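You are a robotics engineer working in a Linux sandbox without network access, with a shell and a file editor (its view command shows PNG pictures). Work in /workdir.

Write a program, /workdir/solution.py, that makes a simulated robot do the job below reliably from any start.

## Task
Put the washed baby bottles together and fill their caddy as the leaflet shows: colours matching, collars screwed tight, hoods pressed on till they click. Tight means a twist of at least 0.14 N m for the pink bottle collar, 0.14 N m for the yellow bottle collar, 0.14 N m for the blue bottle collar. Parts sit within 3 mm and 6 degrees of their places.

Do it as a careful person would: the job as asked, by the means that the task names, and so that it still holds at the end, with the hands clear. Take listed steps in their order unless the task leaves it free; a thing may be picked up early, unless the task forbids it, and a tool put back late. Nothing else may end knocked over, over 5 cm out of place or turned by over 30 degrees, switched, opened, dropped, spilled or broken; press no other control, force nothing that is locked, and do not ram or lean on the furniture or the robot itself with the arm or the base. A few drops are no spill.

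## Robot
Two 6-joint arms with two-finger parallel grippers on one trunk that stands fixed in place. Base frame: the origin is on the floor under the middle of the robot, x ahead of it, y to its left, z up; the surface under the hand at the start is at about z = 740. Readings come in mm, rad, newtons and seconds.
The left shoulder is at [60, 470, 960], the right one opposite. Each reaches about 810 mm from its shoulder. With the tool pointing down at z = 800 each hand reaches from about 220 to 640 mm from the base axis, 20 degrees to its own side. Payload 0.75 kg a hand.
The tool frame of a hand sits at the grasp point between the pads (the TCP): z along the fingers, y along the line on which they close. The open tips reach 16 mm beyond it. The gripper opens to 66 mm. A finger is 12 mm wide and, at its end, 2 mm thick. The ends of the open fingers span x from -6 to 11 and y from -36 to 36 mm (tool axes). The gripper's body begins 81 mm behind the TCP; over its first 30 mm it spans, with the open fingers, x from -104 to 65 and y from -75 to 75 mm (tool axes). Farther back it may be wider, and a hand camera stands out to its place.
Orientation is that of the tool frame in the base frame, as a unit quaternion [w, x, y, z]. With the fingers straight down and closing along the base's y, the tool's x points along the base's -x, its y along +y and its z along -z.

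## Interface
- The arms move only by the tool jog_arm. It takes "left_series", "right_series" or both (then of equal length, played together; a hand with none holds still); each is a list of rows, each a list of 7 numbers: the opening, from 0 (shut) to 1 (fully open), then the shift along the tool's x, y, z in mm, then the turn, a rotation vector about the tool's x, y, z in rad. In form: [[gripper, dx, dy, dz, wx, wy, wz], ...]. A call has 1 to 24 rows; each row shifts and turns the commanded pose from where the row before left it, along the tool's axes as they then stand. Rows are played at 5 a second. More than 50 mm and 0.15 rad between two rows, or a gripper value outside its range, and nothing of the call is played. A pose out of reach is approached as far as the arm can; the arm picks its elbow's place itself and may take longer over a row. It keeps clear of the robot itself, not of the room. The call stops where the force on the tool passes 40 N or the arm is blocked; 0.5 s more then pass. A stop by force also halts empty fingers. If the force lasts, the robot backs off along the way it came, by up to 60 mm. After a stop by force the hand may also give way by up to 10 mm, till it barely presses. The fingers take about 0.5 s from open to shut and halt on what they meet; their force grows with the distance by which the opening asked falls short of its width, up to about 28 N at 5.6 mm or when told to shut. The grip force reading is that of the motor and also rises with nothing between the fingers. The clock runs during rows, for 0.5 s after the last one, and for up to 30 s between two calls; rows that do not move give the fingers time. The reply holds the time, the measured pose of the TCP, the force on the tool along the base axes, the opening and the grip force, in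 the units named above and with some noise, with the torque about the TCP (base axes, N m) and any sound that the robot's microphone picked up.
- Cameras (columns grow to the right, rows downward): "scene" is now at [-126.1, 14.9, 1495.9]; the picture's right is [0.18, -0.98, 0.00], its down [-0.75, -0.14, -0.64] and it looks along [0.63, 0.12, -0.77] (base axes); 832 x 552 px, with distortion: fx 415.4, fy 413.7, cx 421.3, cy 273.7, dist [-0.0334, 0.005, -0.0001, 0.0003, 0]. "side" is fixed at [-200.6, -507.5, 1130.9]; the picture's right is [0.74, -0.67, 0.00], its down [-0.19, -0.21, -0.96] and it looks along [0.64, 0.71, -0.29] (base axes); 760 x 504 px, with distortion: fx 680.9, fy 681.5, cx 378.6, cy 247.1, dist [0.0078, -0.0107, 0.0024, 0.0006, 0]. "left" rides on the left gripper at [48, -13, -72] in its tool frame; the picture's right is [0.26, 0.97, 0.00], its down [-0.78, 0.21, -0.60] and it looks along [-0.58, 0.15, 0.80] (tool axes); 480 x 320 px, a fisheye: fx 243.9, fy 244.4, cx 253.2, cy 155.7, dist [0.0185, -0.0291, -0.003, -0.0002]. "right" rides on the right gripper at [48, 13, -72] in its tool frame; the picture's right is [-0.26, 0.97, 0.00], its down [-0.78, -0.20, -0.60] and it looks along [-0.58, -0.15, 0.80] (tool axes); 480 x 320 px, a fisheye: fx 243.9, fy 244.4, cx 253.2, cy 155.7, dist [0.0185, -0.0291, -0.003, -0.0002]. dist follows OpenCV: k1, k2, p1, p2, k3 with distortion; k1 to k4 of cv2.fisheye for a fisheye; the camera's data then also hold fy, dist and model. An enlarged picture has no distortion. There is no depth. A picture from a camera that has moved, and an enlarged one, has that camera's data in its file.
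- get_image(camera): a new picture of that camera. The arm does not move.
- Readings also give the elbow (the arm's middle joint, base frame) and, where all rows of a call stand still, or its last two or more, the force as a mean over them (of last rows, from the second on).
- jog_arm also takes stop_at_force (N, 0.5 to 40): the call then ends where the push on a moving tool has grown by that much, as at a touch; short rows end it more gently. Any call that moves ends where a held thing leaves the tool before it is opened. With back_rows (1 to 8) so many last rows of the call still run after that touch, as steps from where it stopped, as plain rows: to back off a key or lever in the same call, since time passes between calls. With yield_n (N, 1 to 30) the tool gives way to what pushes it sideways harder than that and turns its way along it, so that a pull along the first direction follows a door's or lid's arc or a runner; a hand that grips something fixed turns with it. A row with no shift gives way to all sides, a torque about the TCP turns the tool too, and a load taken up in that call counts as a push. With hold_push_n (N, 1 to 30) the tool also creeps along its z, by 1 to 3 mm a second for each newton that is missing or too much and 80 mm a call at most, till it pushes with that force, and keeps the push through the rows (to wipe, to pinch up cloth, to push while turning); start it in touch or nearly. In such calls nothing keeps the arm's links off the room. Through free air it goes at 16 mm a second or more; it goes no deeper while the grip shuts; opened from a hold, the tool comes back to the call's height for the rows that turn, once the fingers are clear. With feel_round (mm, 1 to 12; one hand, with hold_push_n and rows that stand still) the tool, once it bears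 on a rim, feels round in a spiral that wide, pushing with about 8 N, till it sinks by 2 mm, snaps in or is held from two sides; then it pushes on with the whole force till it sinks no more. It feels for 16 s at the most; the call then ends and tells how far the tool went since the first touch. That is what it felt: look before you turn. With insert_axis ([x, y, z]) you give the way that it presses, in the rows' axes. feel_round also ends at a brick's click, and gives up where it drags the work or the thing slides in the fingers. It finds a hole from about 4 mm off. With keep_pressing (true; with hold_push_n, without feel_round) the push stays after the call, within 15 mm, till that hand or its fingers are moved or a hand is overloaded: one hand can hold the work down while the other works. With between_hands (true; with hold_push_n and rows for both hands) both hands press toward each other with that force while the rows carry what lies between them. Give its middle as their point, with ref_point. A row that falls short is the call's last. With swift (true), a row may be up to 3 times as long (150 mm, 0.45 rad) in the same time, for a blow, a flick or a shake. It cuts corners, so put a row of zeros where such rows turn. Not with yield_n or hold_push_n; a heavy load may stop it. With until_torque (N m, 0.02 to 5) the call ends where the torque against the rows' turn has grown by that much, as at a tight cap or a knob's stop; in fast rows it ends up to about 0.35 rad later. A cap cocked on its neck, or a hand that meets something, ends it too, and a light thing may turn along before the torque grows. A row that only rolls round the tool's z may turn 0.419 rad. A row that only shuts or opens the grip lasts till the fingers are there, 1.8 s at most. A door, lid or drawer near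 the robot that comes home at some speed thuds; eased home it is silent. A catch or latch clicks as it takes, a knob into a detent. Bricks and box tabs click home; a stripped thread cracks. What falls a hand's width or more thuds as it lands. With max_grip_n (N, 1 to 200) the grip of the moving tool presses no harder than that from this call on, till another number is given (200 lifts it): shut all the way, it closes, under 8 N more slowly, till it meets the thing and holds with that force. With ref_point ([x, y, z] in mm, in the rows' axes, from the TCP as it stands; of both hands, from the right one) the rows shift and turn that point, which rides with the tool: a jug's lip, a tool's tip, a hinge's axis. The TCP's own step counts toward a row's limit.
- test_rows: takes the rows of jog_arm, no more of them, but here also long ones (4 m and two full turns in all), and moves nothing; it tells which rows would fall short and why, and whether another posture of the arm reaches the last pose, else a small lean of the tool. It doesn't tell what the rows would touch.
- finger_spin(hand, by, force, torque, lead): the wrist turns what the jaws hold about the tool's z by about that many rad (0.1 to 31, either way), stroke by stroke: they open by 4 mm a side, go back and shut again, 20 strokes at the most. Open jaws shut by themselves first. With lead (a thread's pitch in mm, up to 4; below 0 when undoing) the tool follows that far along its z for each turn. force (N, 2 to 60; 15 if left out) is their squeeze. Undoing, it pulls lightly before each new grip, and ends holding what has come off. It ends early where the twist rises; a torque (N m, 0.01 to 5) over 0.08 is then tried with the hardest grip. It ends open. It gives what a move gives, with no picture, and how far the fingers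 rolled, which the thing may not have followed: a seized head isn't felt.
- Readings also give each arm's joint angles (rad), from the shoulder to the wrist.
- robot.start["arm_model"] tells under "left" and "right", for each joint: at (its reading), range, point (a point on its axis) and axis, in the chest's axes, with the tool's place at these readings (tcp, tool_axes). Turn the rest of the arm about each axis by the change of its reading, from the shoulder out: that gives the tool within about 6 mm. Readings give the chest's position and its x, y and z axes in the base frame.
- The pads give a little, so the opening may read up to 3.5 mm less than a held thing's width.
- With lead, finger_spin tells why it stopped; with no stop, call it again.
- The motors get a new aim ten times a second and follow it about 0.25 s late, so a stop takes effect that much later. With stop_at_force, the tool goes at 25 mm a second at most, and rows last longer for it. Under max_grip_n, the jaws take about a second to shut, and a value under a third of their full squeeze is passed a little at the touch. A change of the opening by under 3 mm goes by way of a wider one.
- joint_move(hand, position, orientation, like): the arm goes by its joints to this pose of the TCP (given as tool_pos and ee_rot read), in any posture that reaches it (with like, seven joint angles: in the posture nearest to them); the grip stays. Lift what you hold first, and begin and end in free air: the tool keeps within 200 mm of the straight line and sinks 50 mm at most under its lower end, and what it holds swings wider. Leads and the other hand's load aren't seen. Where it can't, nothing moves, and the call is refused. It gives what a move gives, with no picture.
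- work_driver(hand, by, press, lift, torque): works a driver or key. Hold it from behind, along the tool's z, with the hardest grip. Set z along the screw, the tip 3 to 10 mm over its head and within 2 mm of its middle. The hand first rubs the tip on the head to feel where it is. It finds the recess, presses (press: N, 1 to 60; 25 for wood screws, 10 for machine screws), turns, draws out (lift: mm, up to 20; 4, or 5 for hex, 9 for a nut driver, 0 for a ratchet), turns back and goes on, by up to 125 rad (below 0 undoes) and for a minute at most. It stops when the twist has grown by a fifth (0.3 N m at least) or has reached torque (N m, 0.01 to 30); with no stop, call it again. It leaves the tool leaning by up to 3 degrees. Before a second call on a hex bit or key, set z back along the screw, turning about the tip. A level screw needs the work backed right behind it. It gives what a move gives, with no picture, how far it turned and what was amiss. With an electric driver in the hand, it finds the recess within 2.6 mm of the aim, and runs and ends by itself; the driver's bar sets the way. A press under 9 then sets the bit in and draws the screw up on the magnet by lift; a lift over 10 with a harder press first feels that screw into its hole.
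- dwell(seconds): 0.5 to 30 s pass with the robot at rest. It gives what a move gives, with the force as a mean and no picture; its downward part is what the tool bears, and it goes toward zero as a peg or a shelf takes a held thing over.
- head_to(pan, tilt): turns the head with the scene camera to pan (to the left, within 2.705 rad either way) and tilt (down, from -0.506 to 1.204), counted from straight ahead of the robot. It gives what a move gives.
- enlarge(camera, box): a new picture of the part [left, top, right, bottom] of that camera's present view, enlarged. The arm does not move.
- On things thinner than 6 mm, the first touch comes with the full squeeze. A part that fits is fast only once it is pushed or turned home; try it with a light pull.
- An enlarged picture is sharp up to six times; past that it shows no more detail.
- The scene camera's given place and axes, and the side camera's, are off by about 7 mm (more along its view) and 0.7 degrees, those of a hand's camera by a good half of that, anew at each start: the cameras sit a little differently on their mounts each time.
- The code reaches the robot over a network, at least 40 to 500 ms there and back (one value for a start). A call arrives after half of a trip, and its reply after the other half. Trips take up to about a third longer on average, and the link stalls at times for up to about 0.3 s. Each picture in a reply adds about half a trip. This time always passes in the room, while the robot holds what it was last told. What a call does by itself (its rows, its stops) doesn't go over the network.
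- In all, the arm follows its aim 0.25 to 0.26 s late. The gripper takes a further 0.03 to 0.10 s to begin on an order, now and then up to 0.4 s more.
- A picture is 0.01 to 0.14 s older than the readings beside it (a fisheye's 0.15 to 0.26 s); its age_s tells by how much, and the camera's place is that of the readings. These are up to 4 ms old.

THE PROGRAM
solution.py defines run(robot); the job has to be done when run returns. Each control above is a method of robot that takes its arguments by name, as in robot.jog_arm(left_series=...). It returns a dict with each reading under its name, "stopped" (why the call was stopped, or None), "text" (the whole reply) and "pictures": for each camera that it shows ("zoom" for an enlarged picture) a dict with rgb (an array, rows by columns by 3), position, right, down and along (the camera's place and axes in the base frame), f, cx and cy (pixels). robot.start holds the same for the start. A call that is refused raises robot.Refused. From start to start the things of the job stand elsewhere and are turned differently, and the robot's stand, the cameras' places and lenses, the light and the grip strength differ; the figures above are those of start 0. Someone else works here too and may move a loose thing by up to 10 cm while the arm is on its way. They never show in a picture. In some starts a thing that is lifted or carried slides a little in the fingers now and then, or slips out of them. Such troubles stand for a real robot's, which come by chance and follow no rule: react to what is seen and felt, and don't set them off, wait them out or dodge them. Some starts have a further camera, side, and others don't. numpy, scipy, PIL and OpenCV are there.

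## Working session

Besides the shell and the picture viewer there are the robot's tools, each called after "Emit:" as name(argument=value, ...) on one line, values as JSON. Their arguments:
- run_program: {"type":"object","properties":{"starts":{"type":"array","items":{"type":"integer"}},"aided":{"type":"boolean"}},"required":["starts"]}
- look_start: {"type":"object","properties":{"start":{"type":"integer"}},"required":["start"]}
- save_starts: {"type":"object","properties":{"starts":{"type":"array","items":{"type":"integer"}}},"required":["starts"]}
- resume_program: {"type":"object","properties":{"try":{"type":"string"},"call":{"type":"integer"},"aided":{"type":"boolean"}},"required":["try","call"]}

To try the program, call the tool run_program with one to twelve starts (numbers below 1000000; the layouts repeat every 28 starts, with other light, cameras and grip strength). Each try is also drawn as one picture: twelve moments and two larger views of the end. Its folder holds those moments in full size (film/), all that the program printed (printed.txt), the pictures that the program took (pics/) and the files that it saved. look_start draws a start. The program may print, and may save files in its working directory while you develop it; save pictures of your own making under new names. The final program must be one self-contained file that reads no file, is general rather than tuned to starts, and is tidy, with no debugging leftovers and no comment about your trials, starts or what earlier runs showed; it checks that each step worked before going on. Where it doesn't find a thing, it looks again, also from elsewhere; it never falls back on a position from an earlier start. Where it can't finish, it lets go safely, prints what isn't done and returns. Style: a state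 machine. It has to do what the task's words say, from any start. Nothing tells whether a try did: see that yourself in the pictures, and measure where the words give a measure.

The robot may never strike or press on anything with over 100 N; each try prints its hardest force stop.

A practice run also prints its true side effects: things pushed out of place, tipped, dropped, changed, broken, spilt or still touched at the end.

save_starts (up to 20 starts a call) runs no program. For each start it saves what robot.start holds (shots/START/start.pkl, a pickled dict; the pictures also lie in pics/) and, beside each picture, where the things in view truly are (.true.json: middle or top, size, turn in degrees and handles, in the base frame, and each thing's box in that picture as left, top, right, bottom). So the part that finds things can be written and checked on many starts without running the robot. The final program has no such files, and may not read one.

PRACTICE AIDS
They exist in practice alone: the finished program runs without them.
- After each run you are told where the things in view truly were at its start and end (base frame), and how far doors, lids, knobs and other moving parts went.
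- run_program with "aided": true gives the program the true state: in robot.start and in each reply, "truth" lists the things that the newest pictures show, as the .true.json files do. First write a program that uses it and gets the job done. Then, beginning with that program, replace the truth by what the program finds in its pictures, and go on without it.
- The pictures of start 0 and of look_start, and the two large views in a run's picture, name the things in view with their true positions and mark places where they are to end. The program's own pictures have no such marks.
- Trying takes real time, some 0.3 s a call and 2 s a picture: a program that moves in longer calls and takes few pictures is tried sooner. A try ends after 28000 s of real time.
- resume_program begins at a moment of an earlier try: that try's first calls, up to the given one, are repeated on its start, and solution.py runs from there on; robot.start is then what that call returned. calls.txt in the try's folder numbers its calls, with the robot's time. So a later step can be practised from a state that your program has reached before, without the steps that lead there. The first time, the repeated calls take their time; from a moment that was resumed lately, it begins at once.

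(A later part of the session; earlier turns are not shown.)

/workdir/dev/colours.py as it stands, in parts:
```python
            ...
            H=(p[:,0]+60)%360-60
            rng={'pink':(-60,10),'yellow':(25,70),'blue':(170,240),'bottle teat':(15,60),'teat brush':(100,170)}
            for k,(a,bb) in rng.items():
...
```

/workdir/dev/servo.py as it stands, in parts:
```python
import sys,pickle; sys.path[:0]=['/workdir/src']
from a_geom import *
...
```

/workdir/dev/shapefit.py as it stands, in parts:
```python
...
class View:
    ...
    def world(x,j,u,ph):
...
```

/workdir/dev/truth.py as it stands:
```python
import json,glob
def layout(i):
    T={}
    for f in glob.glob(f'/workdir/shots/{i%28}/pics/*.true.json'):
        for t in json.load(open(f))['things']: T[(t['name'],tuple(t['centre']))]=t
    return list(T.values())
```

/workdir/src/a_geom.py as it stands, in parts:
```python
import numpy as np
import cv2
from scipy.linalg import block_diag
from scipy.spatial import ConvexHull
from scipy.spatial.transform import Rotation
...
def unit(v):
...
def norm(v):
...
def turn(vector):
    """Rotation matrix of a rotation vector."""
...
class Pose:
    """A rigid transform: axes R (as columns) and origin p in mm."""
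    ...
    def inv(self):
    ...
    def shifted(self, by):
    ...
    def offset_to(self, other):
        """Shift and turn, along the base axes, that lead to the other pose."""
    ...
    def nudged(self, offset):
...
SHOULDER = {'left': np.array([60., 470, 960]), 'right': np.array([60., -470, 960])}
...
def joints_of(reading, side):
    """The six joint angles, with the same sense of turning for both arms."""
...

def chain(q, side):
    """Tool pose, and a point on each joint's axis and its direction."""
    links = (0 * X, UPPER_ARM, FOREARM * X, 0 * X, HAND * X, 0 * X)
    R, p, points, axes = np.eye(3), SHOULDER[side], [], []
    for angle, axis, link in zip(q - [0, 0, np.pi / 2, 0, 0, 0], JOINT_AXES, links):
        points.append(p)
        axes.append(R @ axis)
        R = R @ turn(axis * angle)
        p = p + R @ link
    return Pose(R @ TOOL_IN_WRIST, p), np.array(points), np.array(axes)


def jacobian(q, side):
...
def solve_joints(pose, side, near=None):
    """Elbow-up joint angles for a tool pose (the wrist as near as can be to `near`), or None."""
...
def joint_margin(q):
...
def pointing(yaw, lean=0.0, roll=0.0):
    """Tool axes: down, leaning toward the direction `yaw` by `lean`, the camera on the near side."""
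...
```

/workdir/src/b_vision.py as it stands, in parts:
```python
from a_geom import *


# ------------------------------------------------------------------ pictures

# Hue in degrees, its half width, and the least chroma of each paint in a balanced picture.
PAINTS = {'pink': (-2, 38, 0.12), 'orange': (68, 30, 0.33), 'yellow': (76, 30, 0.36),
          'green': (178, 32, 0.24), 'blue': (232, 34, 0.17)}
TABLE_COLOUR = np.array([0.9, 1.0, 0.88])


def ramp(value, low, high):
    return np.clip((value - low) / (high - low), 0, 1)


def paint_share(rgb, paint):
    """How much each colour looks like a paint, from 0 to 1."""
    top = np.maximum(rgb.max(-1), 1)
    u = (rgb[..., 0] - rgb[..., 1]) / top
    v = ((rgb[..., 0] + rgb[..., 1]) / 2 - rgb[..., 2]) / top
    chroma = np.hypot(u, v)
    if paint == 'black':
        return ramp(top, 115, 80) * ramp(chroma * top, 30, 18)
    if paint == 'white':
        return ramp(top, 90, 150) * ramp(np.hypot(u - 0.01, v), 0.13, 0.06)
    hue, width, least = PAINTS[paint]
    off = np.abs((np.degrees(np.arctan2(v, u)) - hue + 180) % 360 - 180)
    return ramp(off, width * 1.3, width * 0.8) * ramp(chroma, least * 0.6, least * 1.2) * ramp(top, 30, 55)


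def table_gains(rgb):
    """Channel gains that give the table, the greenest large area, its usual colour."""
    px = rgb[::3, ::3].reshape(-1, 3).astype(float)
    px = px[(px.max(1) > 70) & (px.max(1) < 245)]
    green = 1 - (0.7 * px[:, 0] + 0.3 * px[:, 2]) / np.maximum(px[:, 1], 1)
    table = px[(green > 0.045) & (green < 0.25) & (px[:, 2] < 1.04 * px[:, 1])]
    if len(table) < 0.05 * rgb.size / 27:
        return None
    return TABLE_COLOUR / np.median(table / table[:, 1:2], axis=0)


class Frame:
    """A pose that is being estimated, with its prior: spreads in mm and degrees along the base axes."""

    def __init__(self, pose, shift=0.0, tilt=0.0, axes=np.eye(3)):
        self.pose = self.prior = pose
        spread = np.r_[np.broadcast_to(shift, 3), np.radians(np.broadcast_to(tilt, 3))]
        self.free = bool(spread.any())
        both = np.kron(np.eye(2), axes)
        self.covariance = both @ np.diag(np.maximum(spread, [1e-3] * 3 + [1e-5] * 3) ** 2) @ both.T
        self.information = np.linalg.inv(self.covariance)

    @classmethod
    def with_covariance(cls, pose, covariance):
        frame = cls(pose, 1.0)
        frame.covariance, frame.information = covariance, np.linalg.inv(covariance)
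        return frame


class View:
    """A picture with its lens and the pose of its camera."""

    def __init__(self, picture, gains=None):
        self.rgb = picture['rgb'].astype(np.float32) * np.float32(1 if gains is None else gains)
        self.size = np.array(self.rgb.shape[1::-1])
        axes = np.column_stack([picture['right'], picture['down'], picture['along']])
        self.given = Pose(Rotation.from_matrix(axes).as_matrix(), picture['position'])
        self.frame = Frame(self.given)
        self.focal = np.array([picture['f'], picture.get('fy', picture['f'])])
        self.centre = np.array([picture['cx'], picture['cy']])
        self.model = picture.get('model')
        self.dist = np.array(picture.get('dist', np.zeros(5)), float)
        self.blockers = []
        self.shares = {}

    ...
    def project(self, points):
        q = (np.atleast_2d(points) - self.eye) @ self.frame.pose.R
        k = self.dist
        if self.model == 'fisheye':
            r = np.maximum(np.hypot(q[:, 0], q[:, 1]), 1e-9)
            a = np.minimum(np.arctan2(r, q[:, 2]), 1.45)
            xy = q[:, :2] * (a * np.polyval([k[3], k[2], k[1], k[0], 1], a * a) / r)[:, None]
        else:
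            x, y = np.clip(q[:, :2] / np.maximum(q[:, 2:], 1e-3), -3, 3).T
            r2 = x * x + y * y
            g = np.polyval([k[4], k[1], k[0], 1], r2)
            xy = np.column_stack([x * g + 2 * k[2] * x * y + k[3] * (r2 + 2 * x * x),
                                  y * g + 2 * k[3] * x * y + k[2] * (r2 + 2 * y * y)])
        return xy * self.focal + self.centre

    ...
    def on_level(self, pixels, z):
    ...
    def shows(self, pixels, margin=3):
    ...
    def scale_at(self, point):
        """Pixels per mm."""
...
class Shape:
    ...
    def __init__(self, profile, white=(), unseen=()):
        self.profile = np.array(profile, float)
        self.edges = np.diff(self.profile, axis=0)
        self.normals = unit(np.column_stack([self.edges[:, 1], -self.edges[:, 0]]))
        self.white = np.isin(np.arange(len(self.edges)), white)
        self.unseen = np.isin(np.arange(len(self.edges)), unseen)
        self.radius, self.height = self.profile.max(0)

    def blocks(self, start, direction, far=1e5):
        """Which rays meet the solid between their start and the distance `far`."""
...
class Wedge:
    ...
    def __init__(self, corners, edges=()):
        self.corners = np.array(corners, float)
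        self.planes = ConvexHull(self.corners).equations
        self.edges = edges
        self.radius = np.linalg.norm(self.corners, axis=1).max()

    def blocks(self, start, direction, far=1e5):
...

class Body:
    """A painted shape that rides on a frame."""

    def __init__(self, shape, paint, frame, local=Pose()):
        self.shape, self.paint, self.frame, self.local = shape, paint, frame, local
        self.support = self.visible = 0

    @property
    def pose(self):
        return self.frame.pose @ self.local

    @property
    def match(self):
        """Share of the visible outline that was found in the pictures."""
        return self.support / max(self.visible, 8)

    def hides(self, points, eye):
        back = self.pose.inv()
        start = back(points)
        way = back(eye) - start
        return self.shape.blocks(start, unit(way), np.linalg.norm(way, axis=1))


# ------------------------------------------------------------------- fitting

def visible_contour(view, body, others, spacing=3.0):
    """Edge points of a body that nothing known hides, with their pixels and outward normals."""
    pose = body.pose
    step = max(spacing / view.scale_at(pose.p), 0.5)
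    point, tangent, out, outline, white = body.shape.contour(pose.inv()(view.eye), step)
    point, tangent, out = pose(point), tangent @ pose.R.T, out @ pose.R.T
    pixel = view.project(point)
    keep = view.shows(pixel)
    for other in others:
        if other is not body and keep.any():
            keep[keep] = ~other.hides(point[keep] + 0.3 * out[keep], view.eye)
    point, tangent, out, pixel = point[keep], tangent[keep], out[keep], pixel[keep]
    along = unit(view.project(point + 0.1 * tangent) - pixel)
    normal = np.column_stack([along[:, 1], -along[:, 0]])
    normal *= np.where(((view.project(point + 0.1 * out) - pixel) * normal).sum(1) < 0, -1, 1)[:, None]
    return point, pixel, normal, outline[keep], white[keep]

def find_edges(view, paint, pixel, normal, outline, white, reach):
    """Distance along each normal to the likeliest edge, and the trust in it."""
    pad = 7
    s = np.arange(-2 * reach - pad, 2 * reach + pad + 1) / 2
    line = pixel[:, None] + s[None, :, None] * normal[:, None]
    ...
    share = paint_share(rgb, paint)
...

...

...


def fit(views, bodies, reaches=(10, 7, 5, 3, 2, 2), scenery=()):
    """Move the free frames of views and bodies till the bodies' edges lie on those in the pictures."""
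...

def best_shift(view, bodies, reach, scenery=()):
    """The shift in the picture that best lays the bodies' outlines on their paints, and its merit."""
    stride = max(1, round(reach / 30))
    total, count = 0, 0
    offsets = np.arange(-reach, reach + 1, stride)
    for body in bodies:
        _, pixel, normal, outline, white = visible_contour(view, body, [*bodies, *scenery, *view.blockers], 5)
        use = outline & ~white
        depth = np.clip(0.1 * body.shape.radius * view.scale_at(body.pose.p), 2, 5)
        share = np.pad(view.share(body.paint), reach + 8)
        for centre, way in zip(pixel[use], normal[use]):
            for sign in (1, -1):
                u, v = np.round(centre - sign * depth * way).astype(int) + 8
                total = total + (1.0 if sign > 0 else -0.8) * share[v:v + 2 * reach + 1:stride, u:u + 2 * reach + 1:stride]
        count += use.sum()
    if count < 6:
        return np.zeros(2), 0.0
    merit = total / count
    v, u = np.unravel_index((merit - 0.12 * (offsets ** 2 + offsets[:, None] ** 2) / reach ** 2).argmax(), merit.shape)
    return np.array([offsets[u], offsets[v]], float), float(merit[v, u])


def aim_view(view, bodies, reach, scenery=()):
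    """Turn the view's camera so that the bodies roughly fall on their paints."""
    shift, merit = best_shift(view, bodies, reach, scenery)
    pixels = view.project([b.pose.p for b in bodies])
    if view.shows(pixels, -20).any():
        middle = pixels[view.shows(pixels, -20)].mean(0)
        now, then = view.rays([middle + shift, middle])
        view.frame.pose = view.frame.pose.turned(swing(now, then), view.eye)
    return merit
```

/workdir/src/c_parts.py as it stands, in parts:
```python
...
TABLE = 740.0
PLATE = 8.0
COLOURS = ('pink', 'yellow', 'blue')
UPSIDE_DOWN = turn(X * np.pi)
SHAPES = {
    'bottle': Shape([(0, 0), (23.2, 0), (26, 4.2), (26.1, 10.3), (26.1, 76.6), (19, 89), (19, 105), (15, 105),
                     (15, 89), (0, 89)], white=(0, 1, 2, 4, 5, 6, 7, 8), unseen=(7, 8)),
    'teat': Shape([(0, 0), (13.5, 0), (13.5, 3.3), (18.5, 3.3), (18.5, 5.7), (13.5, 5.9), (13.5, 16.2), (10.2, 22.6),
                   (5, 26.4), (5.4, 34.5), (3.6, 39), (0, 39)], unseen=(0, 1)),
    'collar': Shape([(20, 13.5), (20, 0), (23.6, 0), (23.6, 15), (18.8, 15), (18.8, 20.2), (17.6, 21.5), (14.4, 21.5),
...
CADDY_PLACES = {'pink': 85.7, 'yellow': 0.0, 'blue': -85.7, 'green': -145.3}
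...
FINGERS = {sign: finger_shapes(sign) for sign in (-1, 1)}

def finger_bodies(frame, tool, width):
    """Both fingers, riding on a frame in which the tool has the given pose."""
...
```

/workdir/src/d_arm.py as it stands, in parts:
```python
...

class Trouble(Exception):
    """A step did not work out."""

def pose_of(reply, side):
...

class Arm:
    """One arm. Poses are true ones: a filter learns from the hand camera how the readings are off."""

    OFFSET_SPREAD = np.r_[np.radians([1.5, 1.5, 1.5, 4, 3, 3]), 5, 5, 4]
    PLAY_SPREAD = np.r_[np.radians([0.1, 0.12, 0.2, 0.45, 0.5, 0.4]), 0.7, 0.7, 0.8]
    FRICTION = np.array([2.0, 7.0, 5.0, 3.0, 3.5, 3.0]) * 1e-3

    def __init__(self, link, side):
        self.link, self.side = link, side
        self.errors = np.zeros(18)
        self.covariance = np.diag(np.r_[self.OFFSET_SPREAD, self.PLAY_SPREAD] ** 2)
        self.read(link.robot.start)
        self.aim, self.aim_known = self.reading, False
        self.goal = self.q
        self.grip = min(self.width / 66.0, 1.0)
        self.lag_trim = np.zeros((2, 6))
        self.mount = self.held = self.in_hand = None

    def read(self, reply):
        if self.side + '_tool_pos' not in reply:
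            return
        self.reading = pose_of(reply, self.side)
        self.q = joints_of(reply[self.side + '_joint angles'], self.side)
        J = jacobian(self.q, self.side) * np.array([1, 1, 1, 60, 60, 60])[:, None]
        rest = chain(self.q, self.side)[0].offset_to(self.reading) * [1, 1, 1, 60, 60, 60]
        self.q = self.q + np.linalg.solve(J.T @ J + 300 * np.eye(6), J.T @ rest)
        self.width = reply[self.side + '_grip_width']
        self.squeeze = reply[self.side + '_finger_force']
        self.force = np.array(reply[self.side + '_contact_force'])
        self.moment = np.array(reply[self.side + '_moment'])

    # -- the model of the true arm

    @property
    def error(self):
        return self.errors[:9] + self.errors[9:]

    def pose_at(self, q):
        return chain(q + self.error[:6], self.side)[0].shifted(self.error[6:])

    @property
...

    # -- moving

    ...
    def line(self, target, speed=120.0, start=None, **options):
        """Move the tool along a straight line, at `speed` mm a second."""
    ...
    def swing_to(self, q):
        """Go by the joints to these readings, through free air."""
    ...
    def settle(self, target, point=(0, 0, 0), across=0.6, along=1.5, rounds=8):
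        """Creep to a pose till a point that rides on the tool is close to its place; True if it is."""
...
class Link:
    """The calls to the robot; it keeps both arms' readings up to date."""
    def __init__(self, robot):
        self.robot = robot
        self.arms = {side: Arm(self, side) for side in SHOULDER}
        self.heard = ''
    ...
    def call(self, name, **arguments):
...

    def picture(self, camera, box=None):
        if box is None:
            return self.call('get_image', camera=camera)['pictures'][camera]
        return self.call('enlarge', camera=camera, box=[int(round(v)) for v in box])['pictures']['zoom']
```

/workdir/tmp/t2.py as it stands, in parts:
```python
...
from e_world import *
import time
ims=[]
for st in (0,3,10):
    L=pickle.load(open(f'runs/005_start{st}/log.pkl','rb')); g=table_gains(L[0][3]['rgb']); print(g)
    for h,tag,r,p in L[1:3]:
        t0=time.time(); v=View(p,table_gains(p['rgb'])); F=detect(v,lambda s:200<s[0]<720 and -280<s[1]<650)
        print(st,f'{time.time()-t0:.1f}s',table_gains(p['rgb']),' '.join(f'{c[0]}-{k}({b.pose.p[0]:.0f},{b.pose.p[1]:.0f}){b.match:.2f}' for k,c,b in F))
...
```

View /workdir/start0/pics/000_scene.png

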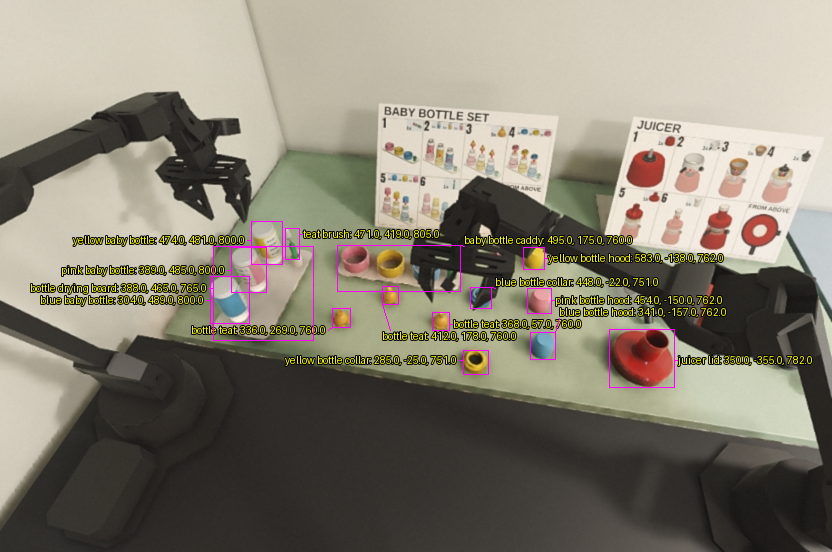

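View /workdir/start0/pics/000_side.png

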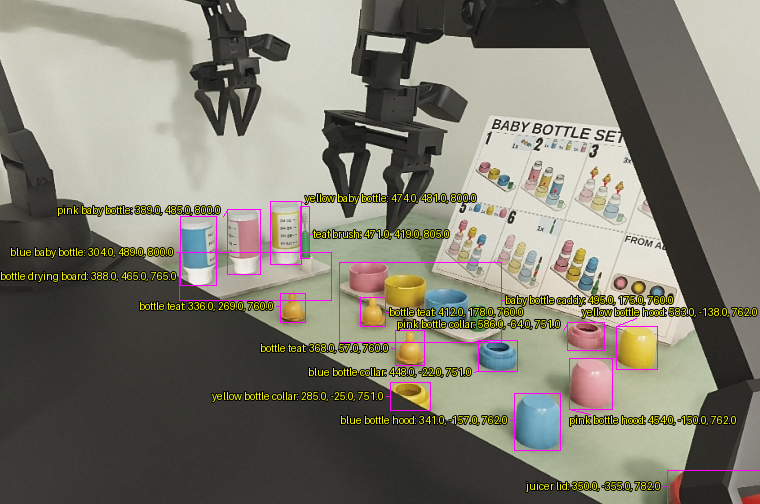

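```bash
cd /workdir && mkdir -p old && cp -r src old/src_v1 && python3 - <<'EOF'
import re
s=open('src/b_vision.py').read()
a=s.index('class Frame:'); b=s.index('class View:')
s=s[:a]+s[b:]
s=s.replace('from a_geom import *\n','''from a_geom import *


# ---------------------------------------------------------------- estimation

class Belief:
    """One joint Gaussian over all unknowns: errors of arms and cameras, and the places of things."""

    def __init__(self):
        self.mean, self.covariance = np.zeros(0), np.zeros((0, 0))

    def add(self, spread):
        slots = len(self.mean) + np.arange(len(spread))
        self.mean = np.r_[self.mean, np.zeros(len(spread))]
        self.covariance = np.pad(self.covariance, (0, len(spread)))
        self.loosen(slots, spread)
        return slots

    def loosen(self, slots, spread):
        self.covariance[slots, slots] += np.square(spread)

    def fade(self, slots, keep, spread):
        """Keep only a share of what is known about some unknowns; the rest is drawn anew."""
        self.mean[slots] *= keep
        self.covariance[slots] *= keep
        self.covariance[:, slots] *= keep
        self.loosen(slots, np.sqrt(1 - keep ** 2) * spread)

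    def save(self):
        return self.mean.copy(), self.covariance.copy()

    def restore(self, saved):
        self.mean, self.covariance = saved[0].copy(), saved[1].copy()

    def correct(self, prior, rows, gaps, weights, width):
        """Start from a saved prior and close the gaps, with little heed to those well beyond `width`."""
        mean, covariance = prior
        used = np.flatnonzero(np.abs(rows).max(0) > 1e-7)
        J, P = rows[:, used], covariance[:, used]
        gaps = gaps + J @ (self.mean - mean)[used]
        for share in (1.0, 0.6, 0.4, 0.3, 0.3):
            rest = gaps - J @ (self.mean - mean)[used]
            weight = weights / (1 + (rest / (share * width)) ** 2) ** 2
            A = J.T @ (weight[:, None] * J)
            gain = P @ np.linalg.inv(np.eye(len(used)) + A @ P[used])
            self.mean = mean + gain @ (J.T @ (weight * gaps))
        covariance = covariance - gain @ A @ P.T
        self.covariance = (covariance + covariance.T) / 2
        return gaps - J @ (self.mean - mean)[used]


def spreads(shift, tilt):
    """Six spreads from those of a shift in mm and of a turn in degrees."""
    return np.r_[np.broadcast_to(shift, 3), np.radians(np.broadcast_to(tilt, 3))]


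class Frame:
    """A pose that rides on a parent frame; if it has slots in a belief, it is off by those six unknowns."""

    def __init__(self, rest, parent=None, belief=None, slots=None):
        self.rest, self.parent, self.belief, self.slots = rest, parent, belief, slots

    @property
    def local(self):
        return self.rest if self.belief is None else self.rest.nudged(self.belief.mean[self.slots])

    @property
    def pose(self):
        return self.local if self.parent is None else self.parent.pose @ self.local

    def twists(self, belief):
        """How the frame moves with each unknown: velocity at the base origin, and turn."""
        twists = np.zeros((6, len(belief.mean))) if self.parent is None else self.parent.twists(belief)
        if self.belief is belief:
            axes = np.eye(3) if self.parent is None else self.parent.pose.R
            twists[:3, self.slots] += np.hstack([axes, np.cross(self.pose.p, axes.T).T])
            twists[3:, self.slots[3:]] += axes
        return twists
''')
s=s.replace('''    def __init__(self, picture, gains=None):
        self.rgb = picture['rgb'].astype(np.float32) * np.float32(1 if gains is None else gains)
        self.size = np.array(self.rgb.shape[1::-1])
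        axes = np.column_stack([picture['right'], picture['down'], picture['along']])
        self.given = Pose(Rotation.from_matrix(axes).as_matrix(), picture['position'])
        self.frame = Frame(self.given)
''','''    def __init__(self, picture, frame, gains=1.0):
        self.rgb = picture['rgb'].astype(np.float32) * np.float32(gains)
        self.size = np.array(self.rgb.shape[1::-1])
        self.frame = frame
''')
s=s.replace('class View:','''def given_pose(picture):
    axes = np.column_stack([picture['right'], picture['down'], picture['along']])
    return Pose(Rotation.from_matrix(axes).as_matrix(), picture['position'])


class View:''')
s=s.replace('''        q = (np.atleast_2d(points) - self.eye) @ self.frame.pose.R
''','''        q = self.frame.pose.inv()(np.atleast_2d(points))
''')
s=s.replace('''        self.radius, self.height = self.profile.max(0)
''','''        self.radius, self.height = self.profile.max(0)
        self.centre, self.bound = Z * self.height / 2, np.hypot(self.radius, self.height / 2)
''')
s=s.replace('''        self.radius = np.linalg.norm(self.corners, axis=1).max()
''','''        self.centre = self.corners.mean(0)
        self.radius = self.bound = np.linalg.norm(self.corners - self.centre, axis=1).max()
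''')
a=s.index('class Body:'); b=s.index('def find_edges')
s=s[:a]+'''class Body:
    """A painted shape that rides on a frame."""

    def __init__(self, shape, paint, frame):
        self.shape, self.paint, self.frame = shape, paint, frame
        self.support = self.visible = 0

    @property
    def pose(self):
        return self.frame.pose

    @property
    def middle(self):
        return self.pose(self.shape.centre)

    @property
    def match(self):
        """Share of the visible outline that was found in the pictures."""
        return self.support / max(self.visible, 8)

    def hides(self, points, eye):
        back = self.pose.inv()
        start = back(points)
        way = back(eye) - start
        hidden = np.linalg.norm(np.cross(self.shape.centre - start, unit(way)), axis=1) < self.shape.bound
        if hidden.any():
            start, way = start[hidden], way[hidden]
            hidden[hidden] = self.shape.blocks(start, unit(way), np.linalg.norm(way, axis=1))
        return hidden


# ------------------------------------------------------------------- fitting

def visible_contour(view, body, others, spacing=3.0):
    """Edge points of a body that nothing known hides, with their pixels and outward normals."""
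    pose, eye = body.pose, view.eye
    step = max(spacing / view.scale_at(body.middle), 0.5)
    point, tangent, out, outline, white = body.shape.contour(pose.inv()(eye), step)
    point, tangent, out = pose(point), tangent @ pose.R.T, out @ pose.R.T
    pixel = view.project(point)
    keep = view.shows(pixel)
    for other in (*others, *view.blockers):
        if other is not body and keep.any():
            keep[keep] = ~other.hides(point[keep] + 0.3 * out[keep], eye)
    point, tangent, out, pixel = point[keep], tangent[keep], out[keep], pixel[keep]
    along = unit(view.project(point + 0.1 * tangent) - pixel)
    normal = np.column_stack([along[:, 1], -along[:, 0]])
    normal *= np.where(((view.project(point + 0.1 * out) - pixel) * normal).sum(1) < 0, -1, 1)[:, None]
    return point, pixel, normal, outline[keep], white[keep]


'''+s[b:]
a=s.index('def fit(views')
s=s[:a]+'''def best_shift(view, bodies, reach, scenery=()):
    """The shift in the picture that best lays the bodies' outlines on their paints, and its merit."""
    stride = max(1, round(reach / 30))
    total, count = 0, 0
    offsets = np.arange(-reach, reach + 1, stride)
    for body in bodies:
        _, pixel, normal, outline, white = visible_contour(view, body, [*bodies, *scenery], 5)
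        use = outline & ~white
        depth = np.clip(0.1 * body.shape.radius * view.scale_at(body.middle), 2, 5)
        share = np.pad(view.share(body.paint), reach + 8)
        for centre, way in zip(pixel[use], normal[use]):
            for sign, worth in ((1, 1.0), (-1, -0.8)):
                u, v = np.round(centre - sign * depth * way).astype(int) + 8
                total = total + worth * share[v:v + 2 * reach + 1:stride, u:u + 2 * reach + 1:stride]
        count += use.sum()
    if count < 6:
        return np.zeros(2), 0.0
    merit = total / count
    far = (offsets ** 2 + offsets[:, None] ** 2) / reach ** 2
    v, u = np.unravel_index((merit - 0.12 * far).argmax(), merit.shape)
    return np.array([offsets[u], offsets[v]], float), float(merit[v, u])


def pixel_rows(belief, view, body, points, normals):
    """How far points of a body move along normals in the picture with each unknown."""
    pixel = view.project(points)
    pull = np.column_stack([((view.project(points + 0.01 * e) - pixel) * normals).sum(1) * 100 for e in (X, Y, Z)])
    return np.hstack([pull, np.cross(points, pull)]) @ (body.frame.twists(belief) - view.frame.twists(belief))


def align(belief, view, bodies, scenery=()):
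    """Bring the bodies roughly onto their paints, first all together, then each by itself."""
    prior = belief.save()
    bodies = [b for b in bodies if view.shows(view.project(b.middle), -10)[0]]
    for together in (True, False):
        rows = [pixel_rows(belief, view, b, np.tile(b.middle, (2, 1)), np.eye(2)) for b in bodies]
        doubt = np.array([np.sqrt(np.linalg.eigvalsh(J @ belief.covariance @ J.T)[-1]) for J in rows])
        if not bodies or (np.median(doubt) < 8 if together else doubt.max() < 2):
            continue
        if together:
            shift, merit = best_shift(view, bodies, int(min(3 * np.median(doubt), 70)), scenery)
            found = [(np.mean(rows, axis=0), shift, merit)] if merit > 0.1 else []
        else:
            found = [(J, *best_shift(view, [b], int(np.clip(3 * d + 3, 6, 70)), [*bodies, *scenery]))
                     for b, J, d in zip(bodies, rows, doubt)]
            found = [f for f in found if f[2] > 0.3]
        if found:
            rows, shifts, merits = zip(*found)
            belief.correct(prior, np.vstack(rows), np.concatenate(shifts), np.repeat(merits, 2) / 4,
                           500 if together else max(4 * doubt.max(), 20))
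    return prior


def fit(belief, views, bodies, reaches=(6, 4, 3, 2, 2), scenery=(), prior=None):
    """Correct the belief till the bodies' edges lie on those in the pictures."""
    prior = prior or belief.save()
    for reach in reaches:
        found = []
        for view in views:
            for index, body in enumerate(bodies):
                contour = visible_contour(view, body, [*bodies, *scenery])
                use = contour[3] | (reach <= 3)
                if not use.any():
                    continue
                point, pixel, normal, outline, white = (v[use] for v in contour)
                gap, trust = find_edges(view, body.paint, pixel, normal, outline, white, reach)
                weight = trust * min(1, 60 / max(trust.sum(), 1)) / (1 + reach / 4) ** 2
                found.append((pixel_rows(belief, view, body, point, normal), gap, weight,
                              np.where(outline, index, -1), trust > 0.15))
        if not found:
            break
        rows, gap, weight, owner, trusted = (np.concatenate(v) for v in zip(*found))
        close = trusted & (np.abs(belief.correct(prior, rows, gap, weight, reach)) < 1.2)
        for index, body in enumerate(bodies):
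            body.visible, body.support = int((owner == index).sum()), int((close & (owner == index)).sum())
'''
open('src/b_vision.py','w').write(s)
s=open('src/c_parts.py').read()
a=s.index('def finger_bodies')
s=s[:a]+'''def box_points(low, high, step=9.0):
    """Points on the faces of a box."""
    grid = np.stack(np.meshgrid(*[np.linspace(a, b, int((b - a) / step) + 2) for a, b in zip(low, high)]), -1)
    grid = grid.reshape(-1, 3)
    return grid[((grid == low) | (grid == high)).any(1)]


def blade_points(sign):
    corners = FINGERS[sign][0].corners
    return np.vstack([corners[:4] + s * (corners[4:] - corners[:4]) for s in np.linspace(0, 0.7, 9)]
                     + [box_points((-27, 5, -75), (30, 38, -30)) * [1, sign, 1]])


FINGER_POINTS = {sign: blade_points(sign) for sign in (-1, 1)}
PALM_POINTS = np.vstack([box_points((-35, -75, -111), (35, 75, -81)), box_points((-104, -25, -170), (-35, 25, -81), 14),
                         box_points((35, -28, -111), (66, 28, -62)), box_points((-40, -40, -230), (45, 40, -111), 20)])


def hand_points(width):
    """Points on the outside of a gripper, in tool axes."""
    return np.vstack([PALM_POINTS] + [FINGER_POINTS[sign] + [0, sign * width / 2, 0] for sign in (-1, 1)])


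def shape_points(shape):
    """Points on the outside of a part."""
    phi = np.linspace(0, 2 * np.pi, 14, endpoint=False)
    return np.vstack([np.column_stack([shape.radius * np.cos(phi), shape.radius * np.sin(phi), z + 0 * phi])
                      for z in np.linspace(0, shape.height, int(shape.height / 12) + 2)])
'''
open('src/c_parts.py','w').write(s)
EOF
sed -n 1,200p runs/005_start0/calls.txt | head -20; python3 - <<'EOF'
import pickle
d=pickle.load(open('/workdir/shots/0/start.pkl','rb'))
print(d.keys()); print({k:(v if k!='rgb' else v.shape) for k,v in d['pictures']['left'].items()})
EOF
```

```text
1 2.5 s joint_move
2 3.6 s dwell
3 4.9 s joint_move
4 6.1 s dwell
5 7.3 s head_to
6 7.5 s get_image
7 7.7 s enlarge
8 8.0 s enlarge
9 9.7 s joint_move
10 10.9 s dwell
11 11.0 s get_image
12 12.5 s joint_move
13 13.6 s dwell
14 13.8 s get_image
15 15.0 s joint_move
16 16.2 s dwell
17 16.3 s get_image
18 17.5 s joint_move
19 18.7 s dwell
20 18.9 s get_image
dict_keys(['stopped', 'text', 't', 'left_tool_pos', 'left_ee_rot', 'left_contact_force', 'left_moment', 'left_grip_width', 'left_finger_force', 'left_joint angles', 'left_elbow', 'right_tool_pos', 'right_ee_rot', 'right_contact_force', 'right_moment', 'right_grip_width', 'right_finger_force', 'right_joint angles', 'right_elbow', 'chest position', 'chest axes', 'head pan, tilt', 'pictures', 'arm_model'])
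{'position': array([ 308.6,  442.8, 1077. ]), 'right': array([-0.2557,  0.9668,  0.0036]), 'down': array([0.7833, 0.205 , 0.5869]), 'along': array([ 0.5666,  0.1528, -0.8096]), 'f': 243.9, 'cx': 253.2, 'cy': 155.7, 'fy': 244.4, 'dist': array([ 0.0185, -0.0291, -0.003 , -0.0002]), 'model': 'fisheye', 'age_s': 0.199, 'rgb': (320, 480, 3)}
```

```bash
cd /workdir && python3 - <<'EOF'
s=open('src/d_arm.py').read()
a=s.index('class Arm:'); b=s.index('    # -- moving')
s=s[:a]+'''class Arm:
    """One arm, and the frame of its tool. Poses are true ones: the belief holds how the readings are off."""

    OFFSET_SPREAD = np.r_[np.radians([1.5, 1.5, 1.5, 4, 3, 3]), 5, 5, 4]
    PLAY_SPREAD = np.r_[np.radians([0.1, 0.12, 0.2, 0.45, 0.5, 0.4]), 0.7, 0.7, 0.8]
    FRICTION = np.array([2.0, 7.0, 5.0, 3.0, 3.5, 3.0]) * 1e-3

    def __init__(self, link, side):
        self.link, self.side, self.belief = link, side, link.belief
        self.offsets, self.play = self.belief.add(self.OFFSET_SPREAD), self.belief.add(self.PLAY_SPREAD)
        self.read(link.robot.start)
        self.aim, self.aim_known = self.reading, False
        self.goal = self.q
        self.grip = min(self.width / FULL_OPENING, 1.0)
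        self.lag_trim = np.zeros((2, 6))
        mount = self.reading.inv() @ given_pose(link.robot.start['pictures'][side])
        self.camera = Frame(mount, self, self.belief, self.belief.add(spreads(3.5, 0.3)))
        self.held = None

    def read(self, reply):
        if self.side + '_tool_pos' in reply:
            self.q = joints_of(reply[self.side + '_joint angles'], self.side)
            self.refine(pose_of(reply, self.side))
            self.width = reply[self.side + '_grip_width']
            self.squeeze = reply[self.side + '_finger_force']
            self.force = np.array(reply[self.side + '_contact_force'])
            self.moment = np.array(reply[self.side + '_moment'])

    def refine(self, reading):
        """Bring the joint angles in line with a reading of the tool's pose."""
        scale = np.array([1, 1, 1, 60, 60, 60])
        J = jacobian(self.q, self.side) * scale[:, None]
        rest = chain(self.q, self.side)[0].offset_to(reading) * scale
        self.reading, self.q = reading, self.q + np.linalg.solve(J.T @ J + 300 * np.eye(6), J.T @ rest)

    # -- the model of the true arm

    @property
    def error(self):
        return self.belief.mean[self.offsets] + self.belief.mean[self.play]

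    def pose_at(self, q):
        error = self.error
        return chain(q + error[:6], self.side)[0].shifted(error[6:])

    @property
    def pose(self):
        return self.pose_at(self.q)

    def twists(self, belief):
        twists = np.zeros((6, len(belief.mean)))
        if belief is self.belief:
            _, points, axes = chain(self.q + self.error[:6], self.side)
            joints = np.vstack([np.cross(points + self.error[6:], axes).T, axes.T])
            twists[:, self.offsets] = twists[:, self.play] = np.hstack([joints, np.eye(6)[:, :3]])
        return twists

    def joints_for(self, pose, near=None):
        """The readings at which the tool truly has this pose, or None."""
        error = self.error
        q = solve_joints(pose.shifted(-error[6:]), self.side, None if near is None else near + error[:6])
        return None if q is None else q - error[:6]

    def reaches(self, pose, margin=0.04, near=None):
        q = self.joints_for(pose, near)
        return joint_margin(q) > margin and q[2] > 0.4

    def forget_play(self, keep):
        self.belief.fade(self.play, keep, self.PLAY_SPREAD)

    def fingers(self):
        """Both fingers as bodies, the blades first."""
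        return [Body(FINGERS[sign][piece], 'black', Frame(Pose(None, Y * sign * self.width / 2), self))
                for piece in (0, 1) for sign in (-1, 1)]

'''+s[b:]
s=s.replace('width / 66.0','width / FULL_OPENING')
s=s.replace('''        self.robot = robot
        self.arms =''','''        self.robot, self.belief = robot, Belief()
        self.arms =''')
s=s.replace('''class Trouble(Exception):''','''FULL_OPENING = 66.0


class Trouble(Exception):''')
a=s.index('    def picture(self')
s=s[:a]+'''    def picture(self, camera, box=None):
        if camera in self.arms:
            time.sleep(0.25)
        if box is None:
            picture = self.call('get_image', camera=camera)['pictures'][camera]
        else:
            picture = self.call('enlarge', camera=camera, box=[int(round(v)) for v in box])['pictures']['zoom']
        if camera in self.arms:
            arm = self.arms[camera]
            arm.refine(given_pose(picture) @ arm.camera.rest.inv())
        return picture
'''
open('src/d_arm.py','w').write(s)
s=open('src/a_geom.py').read()
s=s.replace('import numpy as np\nimport cv2\nfrom scipy.linalg import block_diag\n','import time\nfrom functools import lru_cache\n\nimport cv2\nimport numpy as np\n')
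s=s.replace('''def chain(q, side):
    """Tool pose, and a point on each joint's axis and its direction."""
    links''','''def chain(q, side):
    """Tool pose, and a point on each joint's axis and its direction."""
    return cached_chain(tuple(q), side)


@lru_cache(maxsize=64)
def cached_chain(q, side):
    links''').replace("zip(q - [0, 0, np.pi / 2, 0, 0, 0]","zip(np.subtract(q, [0, 0, np.pi / 2, 0, 0, 0])")
open('src/a_geom.py','w').write(s)
EOF
cat > src/e_world.py <<'EOF'
from d_arm import *


# ------------------------------------------------------------ finding things

KINDS_BY_PAINT = {'pink': ('bottle', 'cup', 'collar', 'hood'), 'blue': ('bottle', 'cup', 'collar', 'hood'),
                  'yellow': ('bottle', 'cup', 'collar', 'hood', 'teat'), 'green': ('brush', 'tube')}
PAINTED_MIDDLE = {'bottle': 45, 'brush': 45, 'teat': 12}


def standing(kind, xy):
    """The pose in which a part of this kind is laid out."""
    if kind == 'bottle':
        return Pose(UPSIDE_DOWN, [*xy[:2], TABLE + PLATE + SHAPES[kind].height])
    return Pose(None, [*xy[:2], TABLE + (PLATE if kind in ('brush', 'cup', 'tube') else 0)])


def covered(view, body, grow=1.15):
    """The pixels that a body covers, as a mask."""
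    mask = np.zeros(view.rgb.shape[:2], np.uint8)
    phi = np.linspace(0, 2 * np.pi, 16, endpoint=False)
    rings = [body.pose(np.column_stack([grow * r * np.cos(phi), grow * r * np.sin(phi), z + 0 * phi]))
             for r, z in body.shape.profile]
    for pair in zip(rings, rings[1:]):
        pixels = np.clip(view.project(np.vstack(pair)), -5000, 5000)
        cv2.fillConvexPoly(mask, cv2.convexHull(np.round(pixels).astype(np.int32)), 1)
    return mask


def try_body(view, kind, paint, pose, scenery, reach_mm):
    """Fit a part that rests about at this pose, with the camera held fixed; the fitted body, or None."""
    body = Body(SHAPES[kind], paint, Frame(pose))
    if kind == 'brush':
        scenery = [*scenery, Body(SHAPES['socket'], 'white', Frame(Pose(), body.frame))]
    middle, scale = body.middle, view.scale_at(body.middle)
    shift, merit = best_shift(view, [body], int(np.clip(reach_mm * scale, 5, 150)), scenery)
    if merit < 0.2:
        return None
    belief = Belief()
    body.frame.rest = pose.shifted(view.on_level(view.project(middle) + shift, middle[2])[0] - middle)
    body.frame.belief, body.frame.slots = belief, belief.add(spreads((8, 8, 0.3), 0))
    fit(belief, [view], [body], (int(np.clip(4 * scale, 4, 10)), 4, 3, 2), scenery)
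    return body if body.support * 3 / scale > 2 * body.shape.radius else None


def detect(view, wanted, known):
    """Parts that stand as laid out in a picture, besides the known bodies: a list of (kind, body)."""
    found = []
    for colour, kinds in KINDS_BY_PAINT.items():
        paints = {kind: 'orange' if kind == 'teat' else colour for kind in kinds}
        kinds = [kind for kind in kinds if (kind, paints[kind]) in wanted]
        if not kinds:
            continue
        mask = (np.max([view.share(paint) for paint in set(paints.values())], axis=0) > 0.5).astype(np.uint8)
        mask = cv2.morphologyEx(mask, cv2.MORPH_CLOSE, np.ones((3, 3), np.uint8))
        for body in known:
            mask &= 1 - covered(view, body)
        for _ in range(40):
            depth = cv2.distanceTransform(mask, cv2.DIST_L2, 3)
            v, u = np.unravel_index(depth.argmax(), depth.shape)
            spot = view.on_level([[u, v]], TABLE + 25)[0]
            scale = view.scale_at(spot)
            if depth[v, u] < max(2.5 * scale, 1.5):
                break
            cv2.circle(mask, (int(u), int(v)), int(depth[v, u] + 6 * scale), 0, -1)
            trials = []
            for kind in kinds if within_reach(spot) else ():
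                level = standing(kind, spot)([0, 0, PAINTED_MIDDLE.get(kind, SHAPES[kind].height / 2)])[2]
                pose = standing(kind, view.on_level([[u, v]], level)[0])
                body = try_body(view, kind, paints[kind], pose, known, max(1.2 * SHAPES[kind].radius, 18))
                if body and body.match > 0.45:
                    trials.append((kind, body))
            if trials:
                found.append(max(trials, key=lambda trial: merit_of(trial[1])))
                mask &= 1 - covered(view, found[-1][1])
    return found


def merit_of(body):
    return body.match * body.support ** 0.25


def within_reach(spot):
    return spot[0] > 200 and min(norm((spot - shoulder)[:2]) for shoulder in SHOULDER.values()) < 780


# ------------------------------------------------------------ what is known

class Part(Body):
    """A part of the set. Its place is 'lost', 'board', 'table', 'hand' or 'caddy'."""

    def __init__(self, kind, paint, belief):
        super().__init__(SHAPES[kind], paint, Frame(Pose(), None, belief, belief.add(np.zeros(6))))
        self.kind, self.place = kind, 'lost'
        self.points = shape_points(self.shape)

    def __str__(self):
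        return self.kind if self.kind in ('teat', 'brush') else f'{self.paint} {self.kind}'

    def put(self, place, pose, spread, parent=None):
        """From now on the part is about at this pose, and rides with the parent frame."""
        self.place, self.frame.parent = place, parent
        self.frame.rest = pose if parent is None else parent.pose.inv() @ pose
        self.frame.belief.fade(self.frame.slots, 0.0, spread)

    def loosen(self, shift, tilt=0.0):
        self.frame.belief.loosen(self.frame.slots, spreads(shift, tilt))

    def distance(self, points):
        """How far points are from the cylinder round the part."""
        local = self.pose.inv()(points)
        out = np.hypot(local[:, 0], local[:, 1]) - self.shape.radius
        over = np.maximum(local[:, 2] - self.shape.height, -local[:, 2])
        return np.hypot(np.maximum(out, 0), np.maximum(over, 0)) + np.minimum(np.maximum(out, over), 0)


class World:
    """The parts, and the looking that keeps their places and the arms' errors up to date."""

    def __init__(self, link):
        self.link, self.belief = link, link.belief
        names = [(kind, colour) for kind in ('cup', 'bottle', 'collar', 'hood') for colour in COLOURS]
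        names += [('teat', 'orange')] * len(COLOURS) + [('tube', 'green'), ('brush', 'green')]
        self.parts = [Part(kind, paint, self.belief) for kind, paint in names]
        self.fixtures = []
        self.head = self.belief.add(spreads((5, 5, 9), 0.6))
        self.casts = {camera: [] for camera in ('scene', *link.arms)}
        self.overview = None

    def all(self, kind, paint=None):
        return [p for p in self.parts if p.kind == kind and paint in (None, p.paint)]

    def part(self, kind, paint=None):
        return self.all(kind, paint)[0]

    @property
    def located(self):
        return [p for p in self.parts if p.place != 'lost']

    @property
    def lost(self):
        return [p for p in self.parts if p.place == 'lost']

    # -- pictures

    def view(self, camera, box=None):
        picture = self.link.picture(camera, box)
        cast = table_gains(picture['rgb'])
        if cast is not None:
            self.casts[camera].append(cast)
        gains = np.median(self.casts[camera], axis=0) if self.casts[camera] else 1.0
        arm = self.link.arms.get(camera)
        view = View(picture, arm.camera if arm else Frame(Pose(), Frame(given_pose(picture)), self.belief, self.head), gains)
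        view.blockers = [finger for other in self.link.arms.values() for finger in other.fingers()]
        return view

    def turn_head(self, toward):
        way = toward - given_pose(self.link.robot.start['pictures']['scene']).p
        self.link.call('head_to', pan=float(np.arctan2(way[1], way[0])), tilt=float(np.arctan2(-way[2], norm(way[:2]))))
        self.belief.fade(self.head, 0.97, spreads((5, 5, 9), 0.6))
        self.overview = self.view('scene')

    def close_up(self, low, high):
        """An enlarged scene picture of a box in the room."""
        pixels = self.overview.project(box_points(low, high, 1000))
        middle, half = (pixels.min(0) + pixels.max(0)) / 2, np.ptp(pixels, axis=0) / 2
        size = self.overview.size
        half = size * np.clip((half / size).max(), 1 / 12, 1 / 2)
        middle = np.clip(middle, half, size - half)
        return self.view('scene', [*(middle - half), *(middle + half)])

    def calibrate_camera(self, arm):
        """Find how a hand camera sits on its mount from the open fingers."""
        view = self.view(arm.side)
        view.blockers = []
        blades = arm.fingers()[:2]
        fit(self.belief, [view], blades, (25, 18, 12, 8, 5, 3, 2, 2))
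        return min(blade.match for blade in blades) > 0.5

    def observe(self, view):
        """Correct the belief by a picture; the parts that are not where they should be."""
        for part in self.located:
            part.loosen((0.05, 0.05, 0))
            part.visible = part.support = 0
        bodies = [p for p in self.located if view.shows(view.project(p.middle), -40)[0]]
        scenery = [*self.fixtures, *self.located]
        prior = align(self.belief, view, bodies, scenery)
        fit(self.belief, [view], bodies, scenery=scenery, prior=prior)
        strays = [p for p in bodies if p.visible > 25 and p.match < 0.3]
        if len(strays) > len([p for p in bodies if p.match > 0.5]):
            self.belief.restore(prior)
        return strays

    def look(self, arm):
        return self.observe(self.view(arm.side))

    def search(self, views):
        """Find lost parts in pictures."""
        for _ in range(2):
            wanted = {(p.kind, p.paint) for p in self.lost}
            found = [f for view in views for f in detect(view, wanted, [*self.located, *self.fixtures])]
            for kind, body in sorted(found, key=lambda f: -merit_of(f[1])):
                free = all(norm((p.middle - body.middle)[:2]) > 0.8 * (p.shape.radius + body.shape.radius)
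                           for p in self.located if p.place != 'hand')
                for part in [p for p in self.lost if free and (p.kind, p.paint) == (kind, body.paint)][:1]:
                    place = {'bottle': 'board', 'brush': 'board', 'cup': 'caddy', 'tube': 'caddy'}.get(kind, 'table')
                    part.put(place, body.pose, spreads((30, 30, 0.3), 0))
                    if kind == 'brush' and not self.fixtures:
                        self.fixtures.append(Body(SHAPES['socket'], 'white', Frame(Pose(), part.frame)))
            if not (found and self.lost):
                break
        fit(self.belief, views, self.located, (3, 2, 2), self.fixtures)

    def survey(self):
        """Look over the table with the scene camera for whatever is lost."""
        views = [self.close_up((250, y - 170, TABLE), (700, y + 170, TABLE + 60)) for y in (450, 170, -110)]
        self.search(views)
        return views
EOF
sed -i 's/TABLE_COLOUR = np.array(\[0.9, 1.0, 0.88\])/TABLE_COLOUR = np.array([0.9, 1.0, 0.86])/' src/b_vision.py
cat > dev/util.py <<'EOF'
import sys,pickle,json,os; sys.path[:0]=['/workdir/src','/workdir/dev']
from e_world import *
from PIL import Image
from truth import layout
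np.set_printoptions(suppress=True, precision=2, linewidth=170)
def overlay(view,bodies,scenery=(),k=2,text=None):
    im=cv2.resize(np.clip(view.rgb,0,255).astype(np.uint8),None,fx=k,fy=k,interpolation=cv2.INTER_CUBIC)
    for b in bodies:
        if not view.shows(view.project(b.middle),-60)[0]: continue
        _,px,n,o,w=visible_contour(view,b,[*bodies,*scenery],4)
        for p,oo in zip((px+.5)*k-.5,o): cv2.circle(im,(int(round(p[0])),int(round(p[1]))),1,(255,0,0) if oo else (0,0,255),-1)
    if text: cv2.putText(im,text,(5,20),0,.6,(255,0,255),2)
    return im
def sheet(ims,nc,out='/workdir/tmp/a.png',w=None):
    if w: ims=[cv2.resize(i,(w,int(i.shape[0]*w/i.shape[1])),interpolation=cv2.INTER_AREA) for i in ims]
    H=max(i.shape[0] for i in ims); W=max(i.shape[1] for i in ims)
    ims=[np.pad(i,((0,H-i.shape[0]),(0,W-i.shape[1]),(0,0))) for i in ims]
    while len(ims)%nc: ims.append(ims[0]*0)
    Image.fromarray(np.vstack([np.hstack(ims[i:i+nc]) for i in range(0,len(ims),nc)])).save(out)
def start_number():
    return int(os.getcwd().split('start')[-1].split('_')[0])
def true_name(p):
    return {'bottle':f'{p.paint} baby bottle','teat':'bottle teat','brush':'teat brush'}.get(p.kind,f'{p.paint} bottle {p.kind}')
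def errors(world,start):
    T=layout(start); out=[]
    for p in world.parts:
        if p.place=='lost': out.append(f'{p}:LOST'); continue
        if p.kind in('cup','tube'): c=np.array([495,195.3+CADDY_PLACES[p.paint]])
        else:
            C=[np.array(t['centre'][:2]) for t in T if t['name']==true_name(p)]
            if not C: continue
            c=min(C,key=lambda c:norm(c-p.middle[:2]))
        d=p.middle[:2]-c; out.append(f'{p.paint[0]}{p.kind[:3]}({d[0]:.1f},{d[1]:.1f})')
    return ' '.join(out)
def spy(world):
    """Save an overlay of each observed picture."""
    os.makedirs('ov',exist_ok=True); plain=world.observe; count=[0]
    def observe(view,*a,**k):
        t0=time.process_time(); r=plain(view,*a,**k); count[0]+=1
        txt=' '.join(f'{p.paint[0]}{p.kind[:3]}{p.match:.1f}' for p in world.located if p.visible>8)
        print(f'  look{count[0]} {time.process_time()-t0:.1f}s',txt)
        Image.fromarray(overlay(view,world.located,world.fixtures,2 if view.size[0]<600 else 1,str(count[0]))).save(f'ov/{count[0]:03d}.jpg',quality=88)
        return r
    world.observe=observe
EOF
cat > solution.py <<'EOF'
import sys; sys.path[:0]=['/workdir/dev']
from util import *
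def run(robot):
    st=start_number(); link=Link(robot); world=World(link); spy(world); L,R=link.arms['left'],link.arms['right']
    R.swing_to(R.joints_for(Pose(pointing(0),[260,-400,1000]))); L.swing_to(L.joints_for(Pose(pointing(0),[260,470,1020])))
    world.turn_head(np.array([480,130,TABLE]))
    t0=time.process_time(); V=world.survey(); print('survey',time.process_time()-t0,errors(world,st))
    sheet([overlay(v,world.located,world.fixtures,1) for v in V],2,'survey.png')
    D=np.radians
    for arm,P in((L,[(420,230,930,0,0,0),(480,160,900,-20,10,70),(420,430,950,0,15,-60),(380,80,900,-50,20,0)]),(R,[(380,-120,930,40,0,0),(450,-100,900,40,25,0),(350,-40,900,50,0,-70),(400,-50,900,50,15,60)])):
        for k,(x,y,z,yaw,lean,roll) in enumerate(P):
            T=Pose(pointing(D(yaw),D(lean),D(roll)),[x,y,z])
            arm.swing_to(arm.joints_for(T))
            if k==0: print('mount',world.calibrate_camera(arm),link.belief.mean[arm.camera.slots]*[1,1,1,57,57,57])
            before=arm.pose; world.look(arm); print(arm.side,'corr',before.offset_to(arm.pose)*[1,1,1,57,57,57],'err',link.belief.mean[arm.offsets]*np.r_[[57.3]*6,1,1,1])
        T=Pose(pointing(D(yaw)),[x-30,y,850]); t=link.reply.get('t'); arm.line(T); print('line',arm.pose.offset_to(T)*[1,1,1,57,57,57]); ok=arm.settle(T); print('settle',ok,arm.pose.offset_to(T)*[1,1,1,57,57,57],link.reply['t'])
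        before=arm.pose; world.look(arm); print(arm.side,'corr',before.offset_to(arm.pose)*[1,1,1,57,57,57])
        arm.line(T.shifted(Z*100))
        arm.swing_to(arm.joints_for(Pose(pointing(0),[260,470 if arm is L else -400,1020])))
    print(errors(world,st))
EOF
```

```text
(no output)
```

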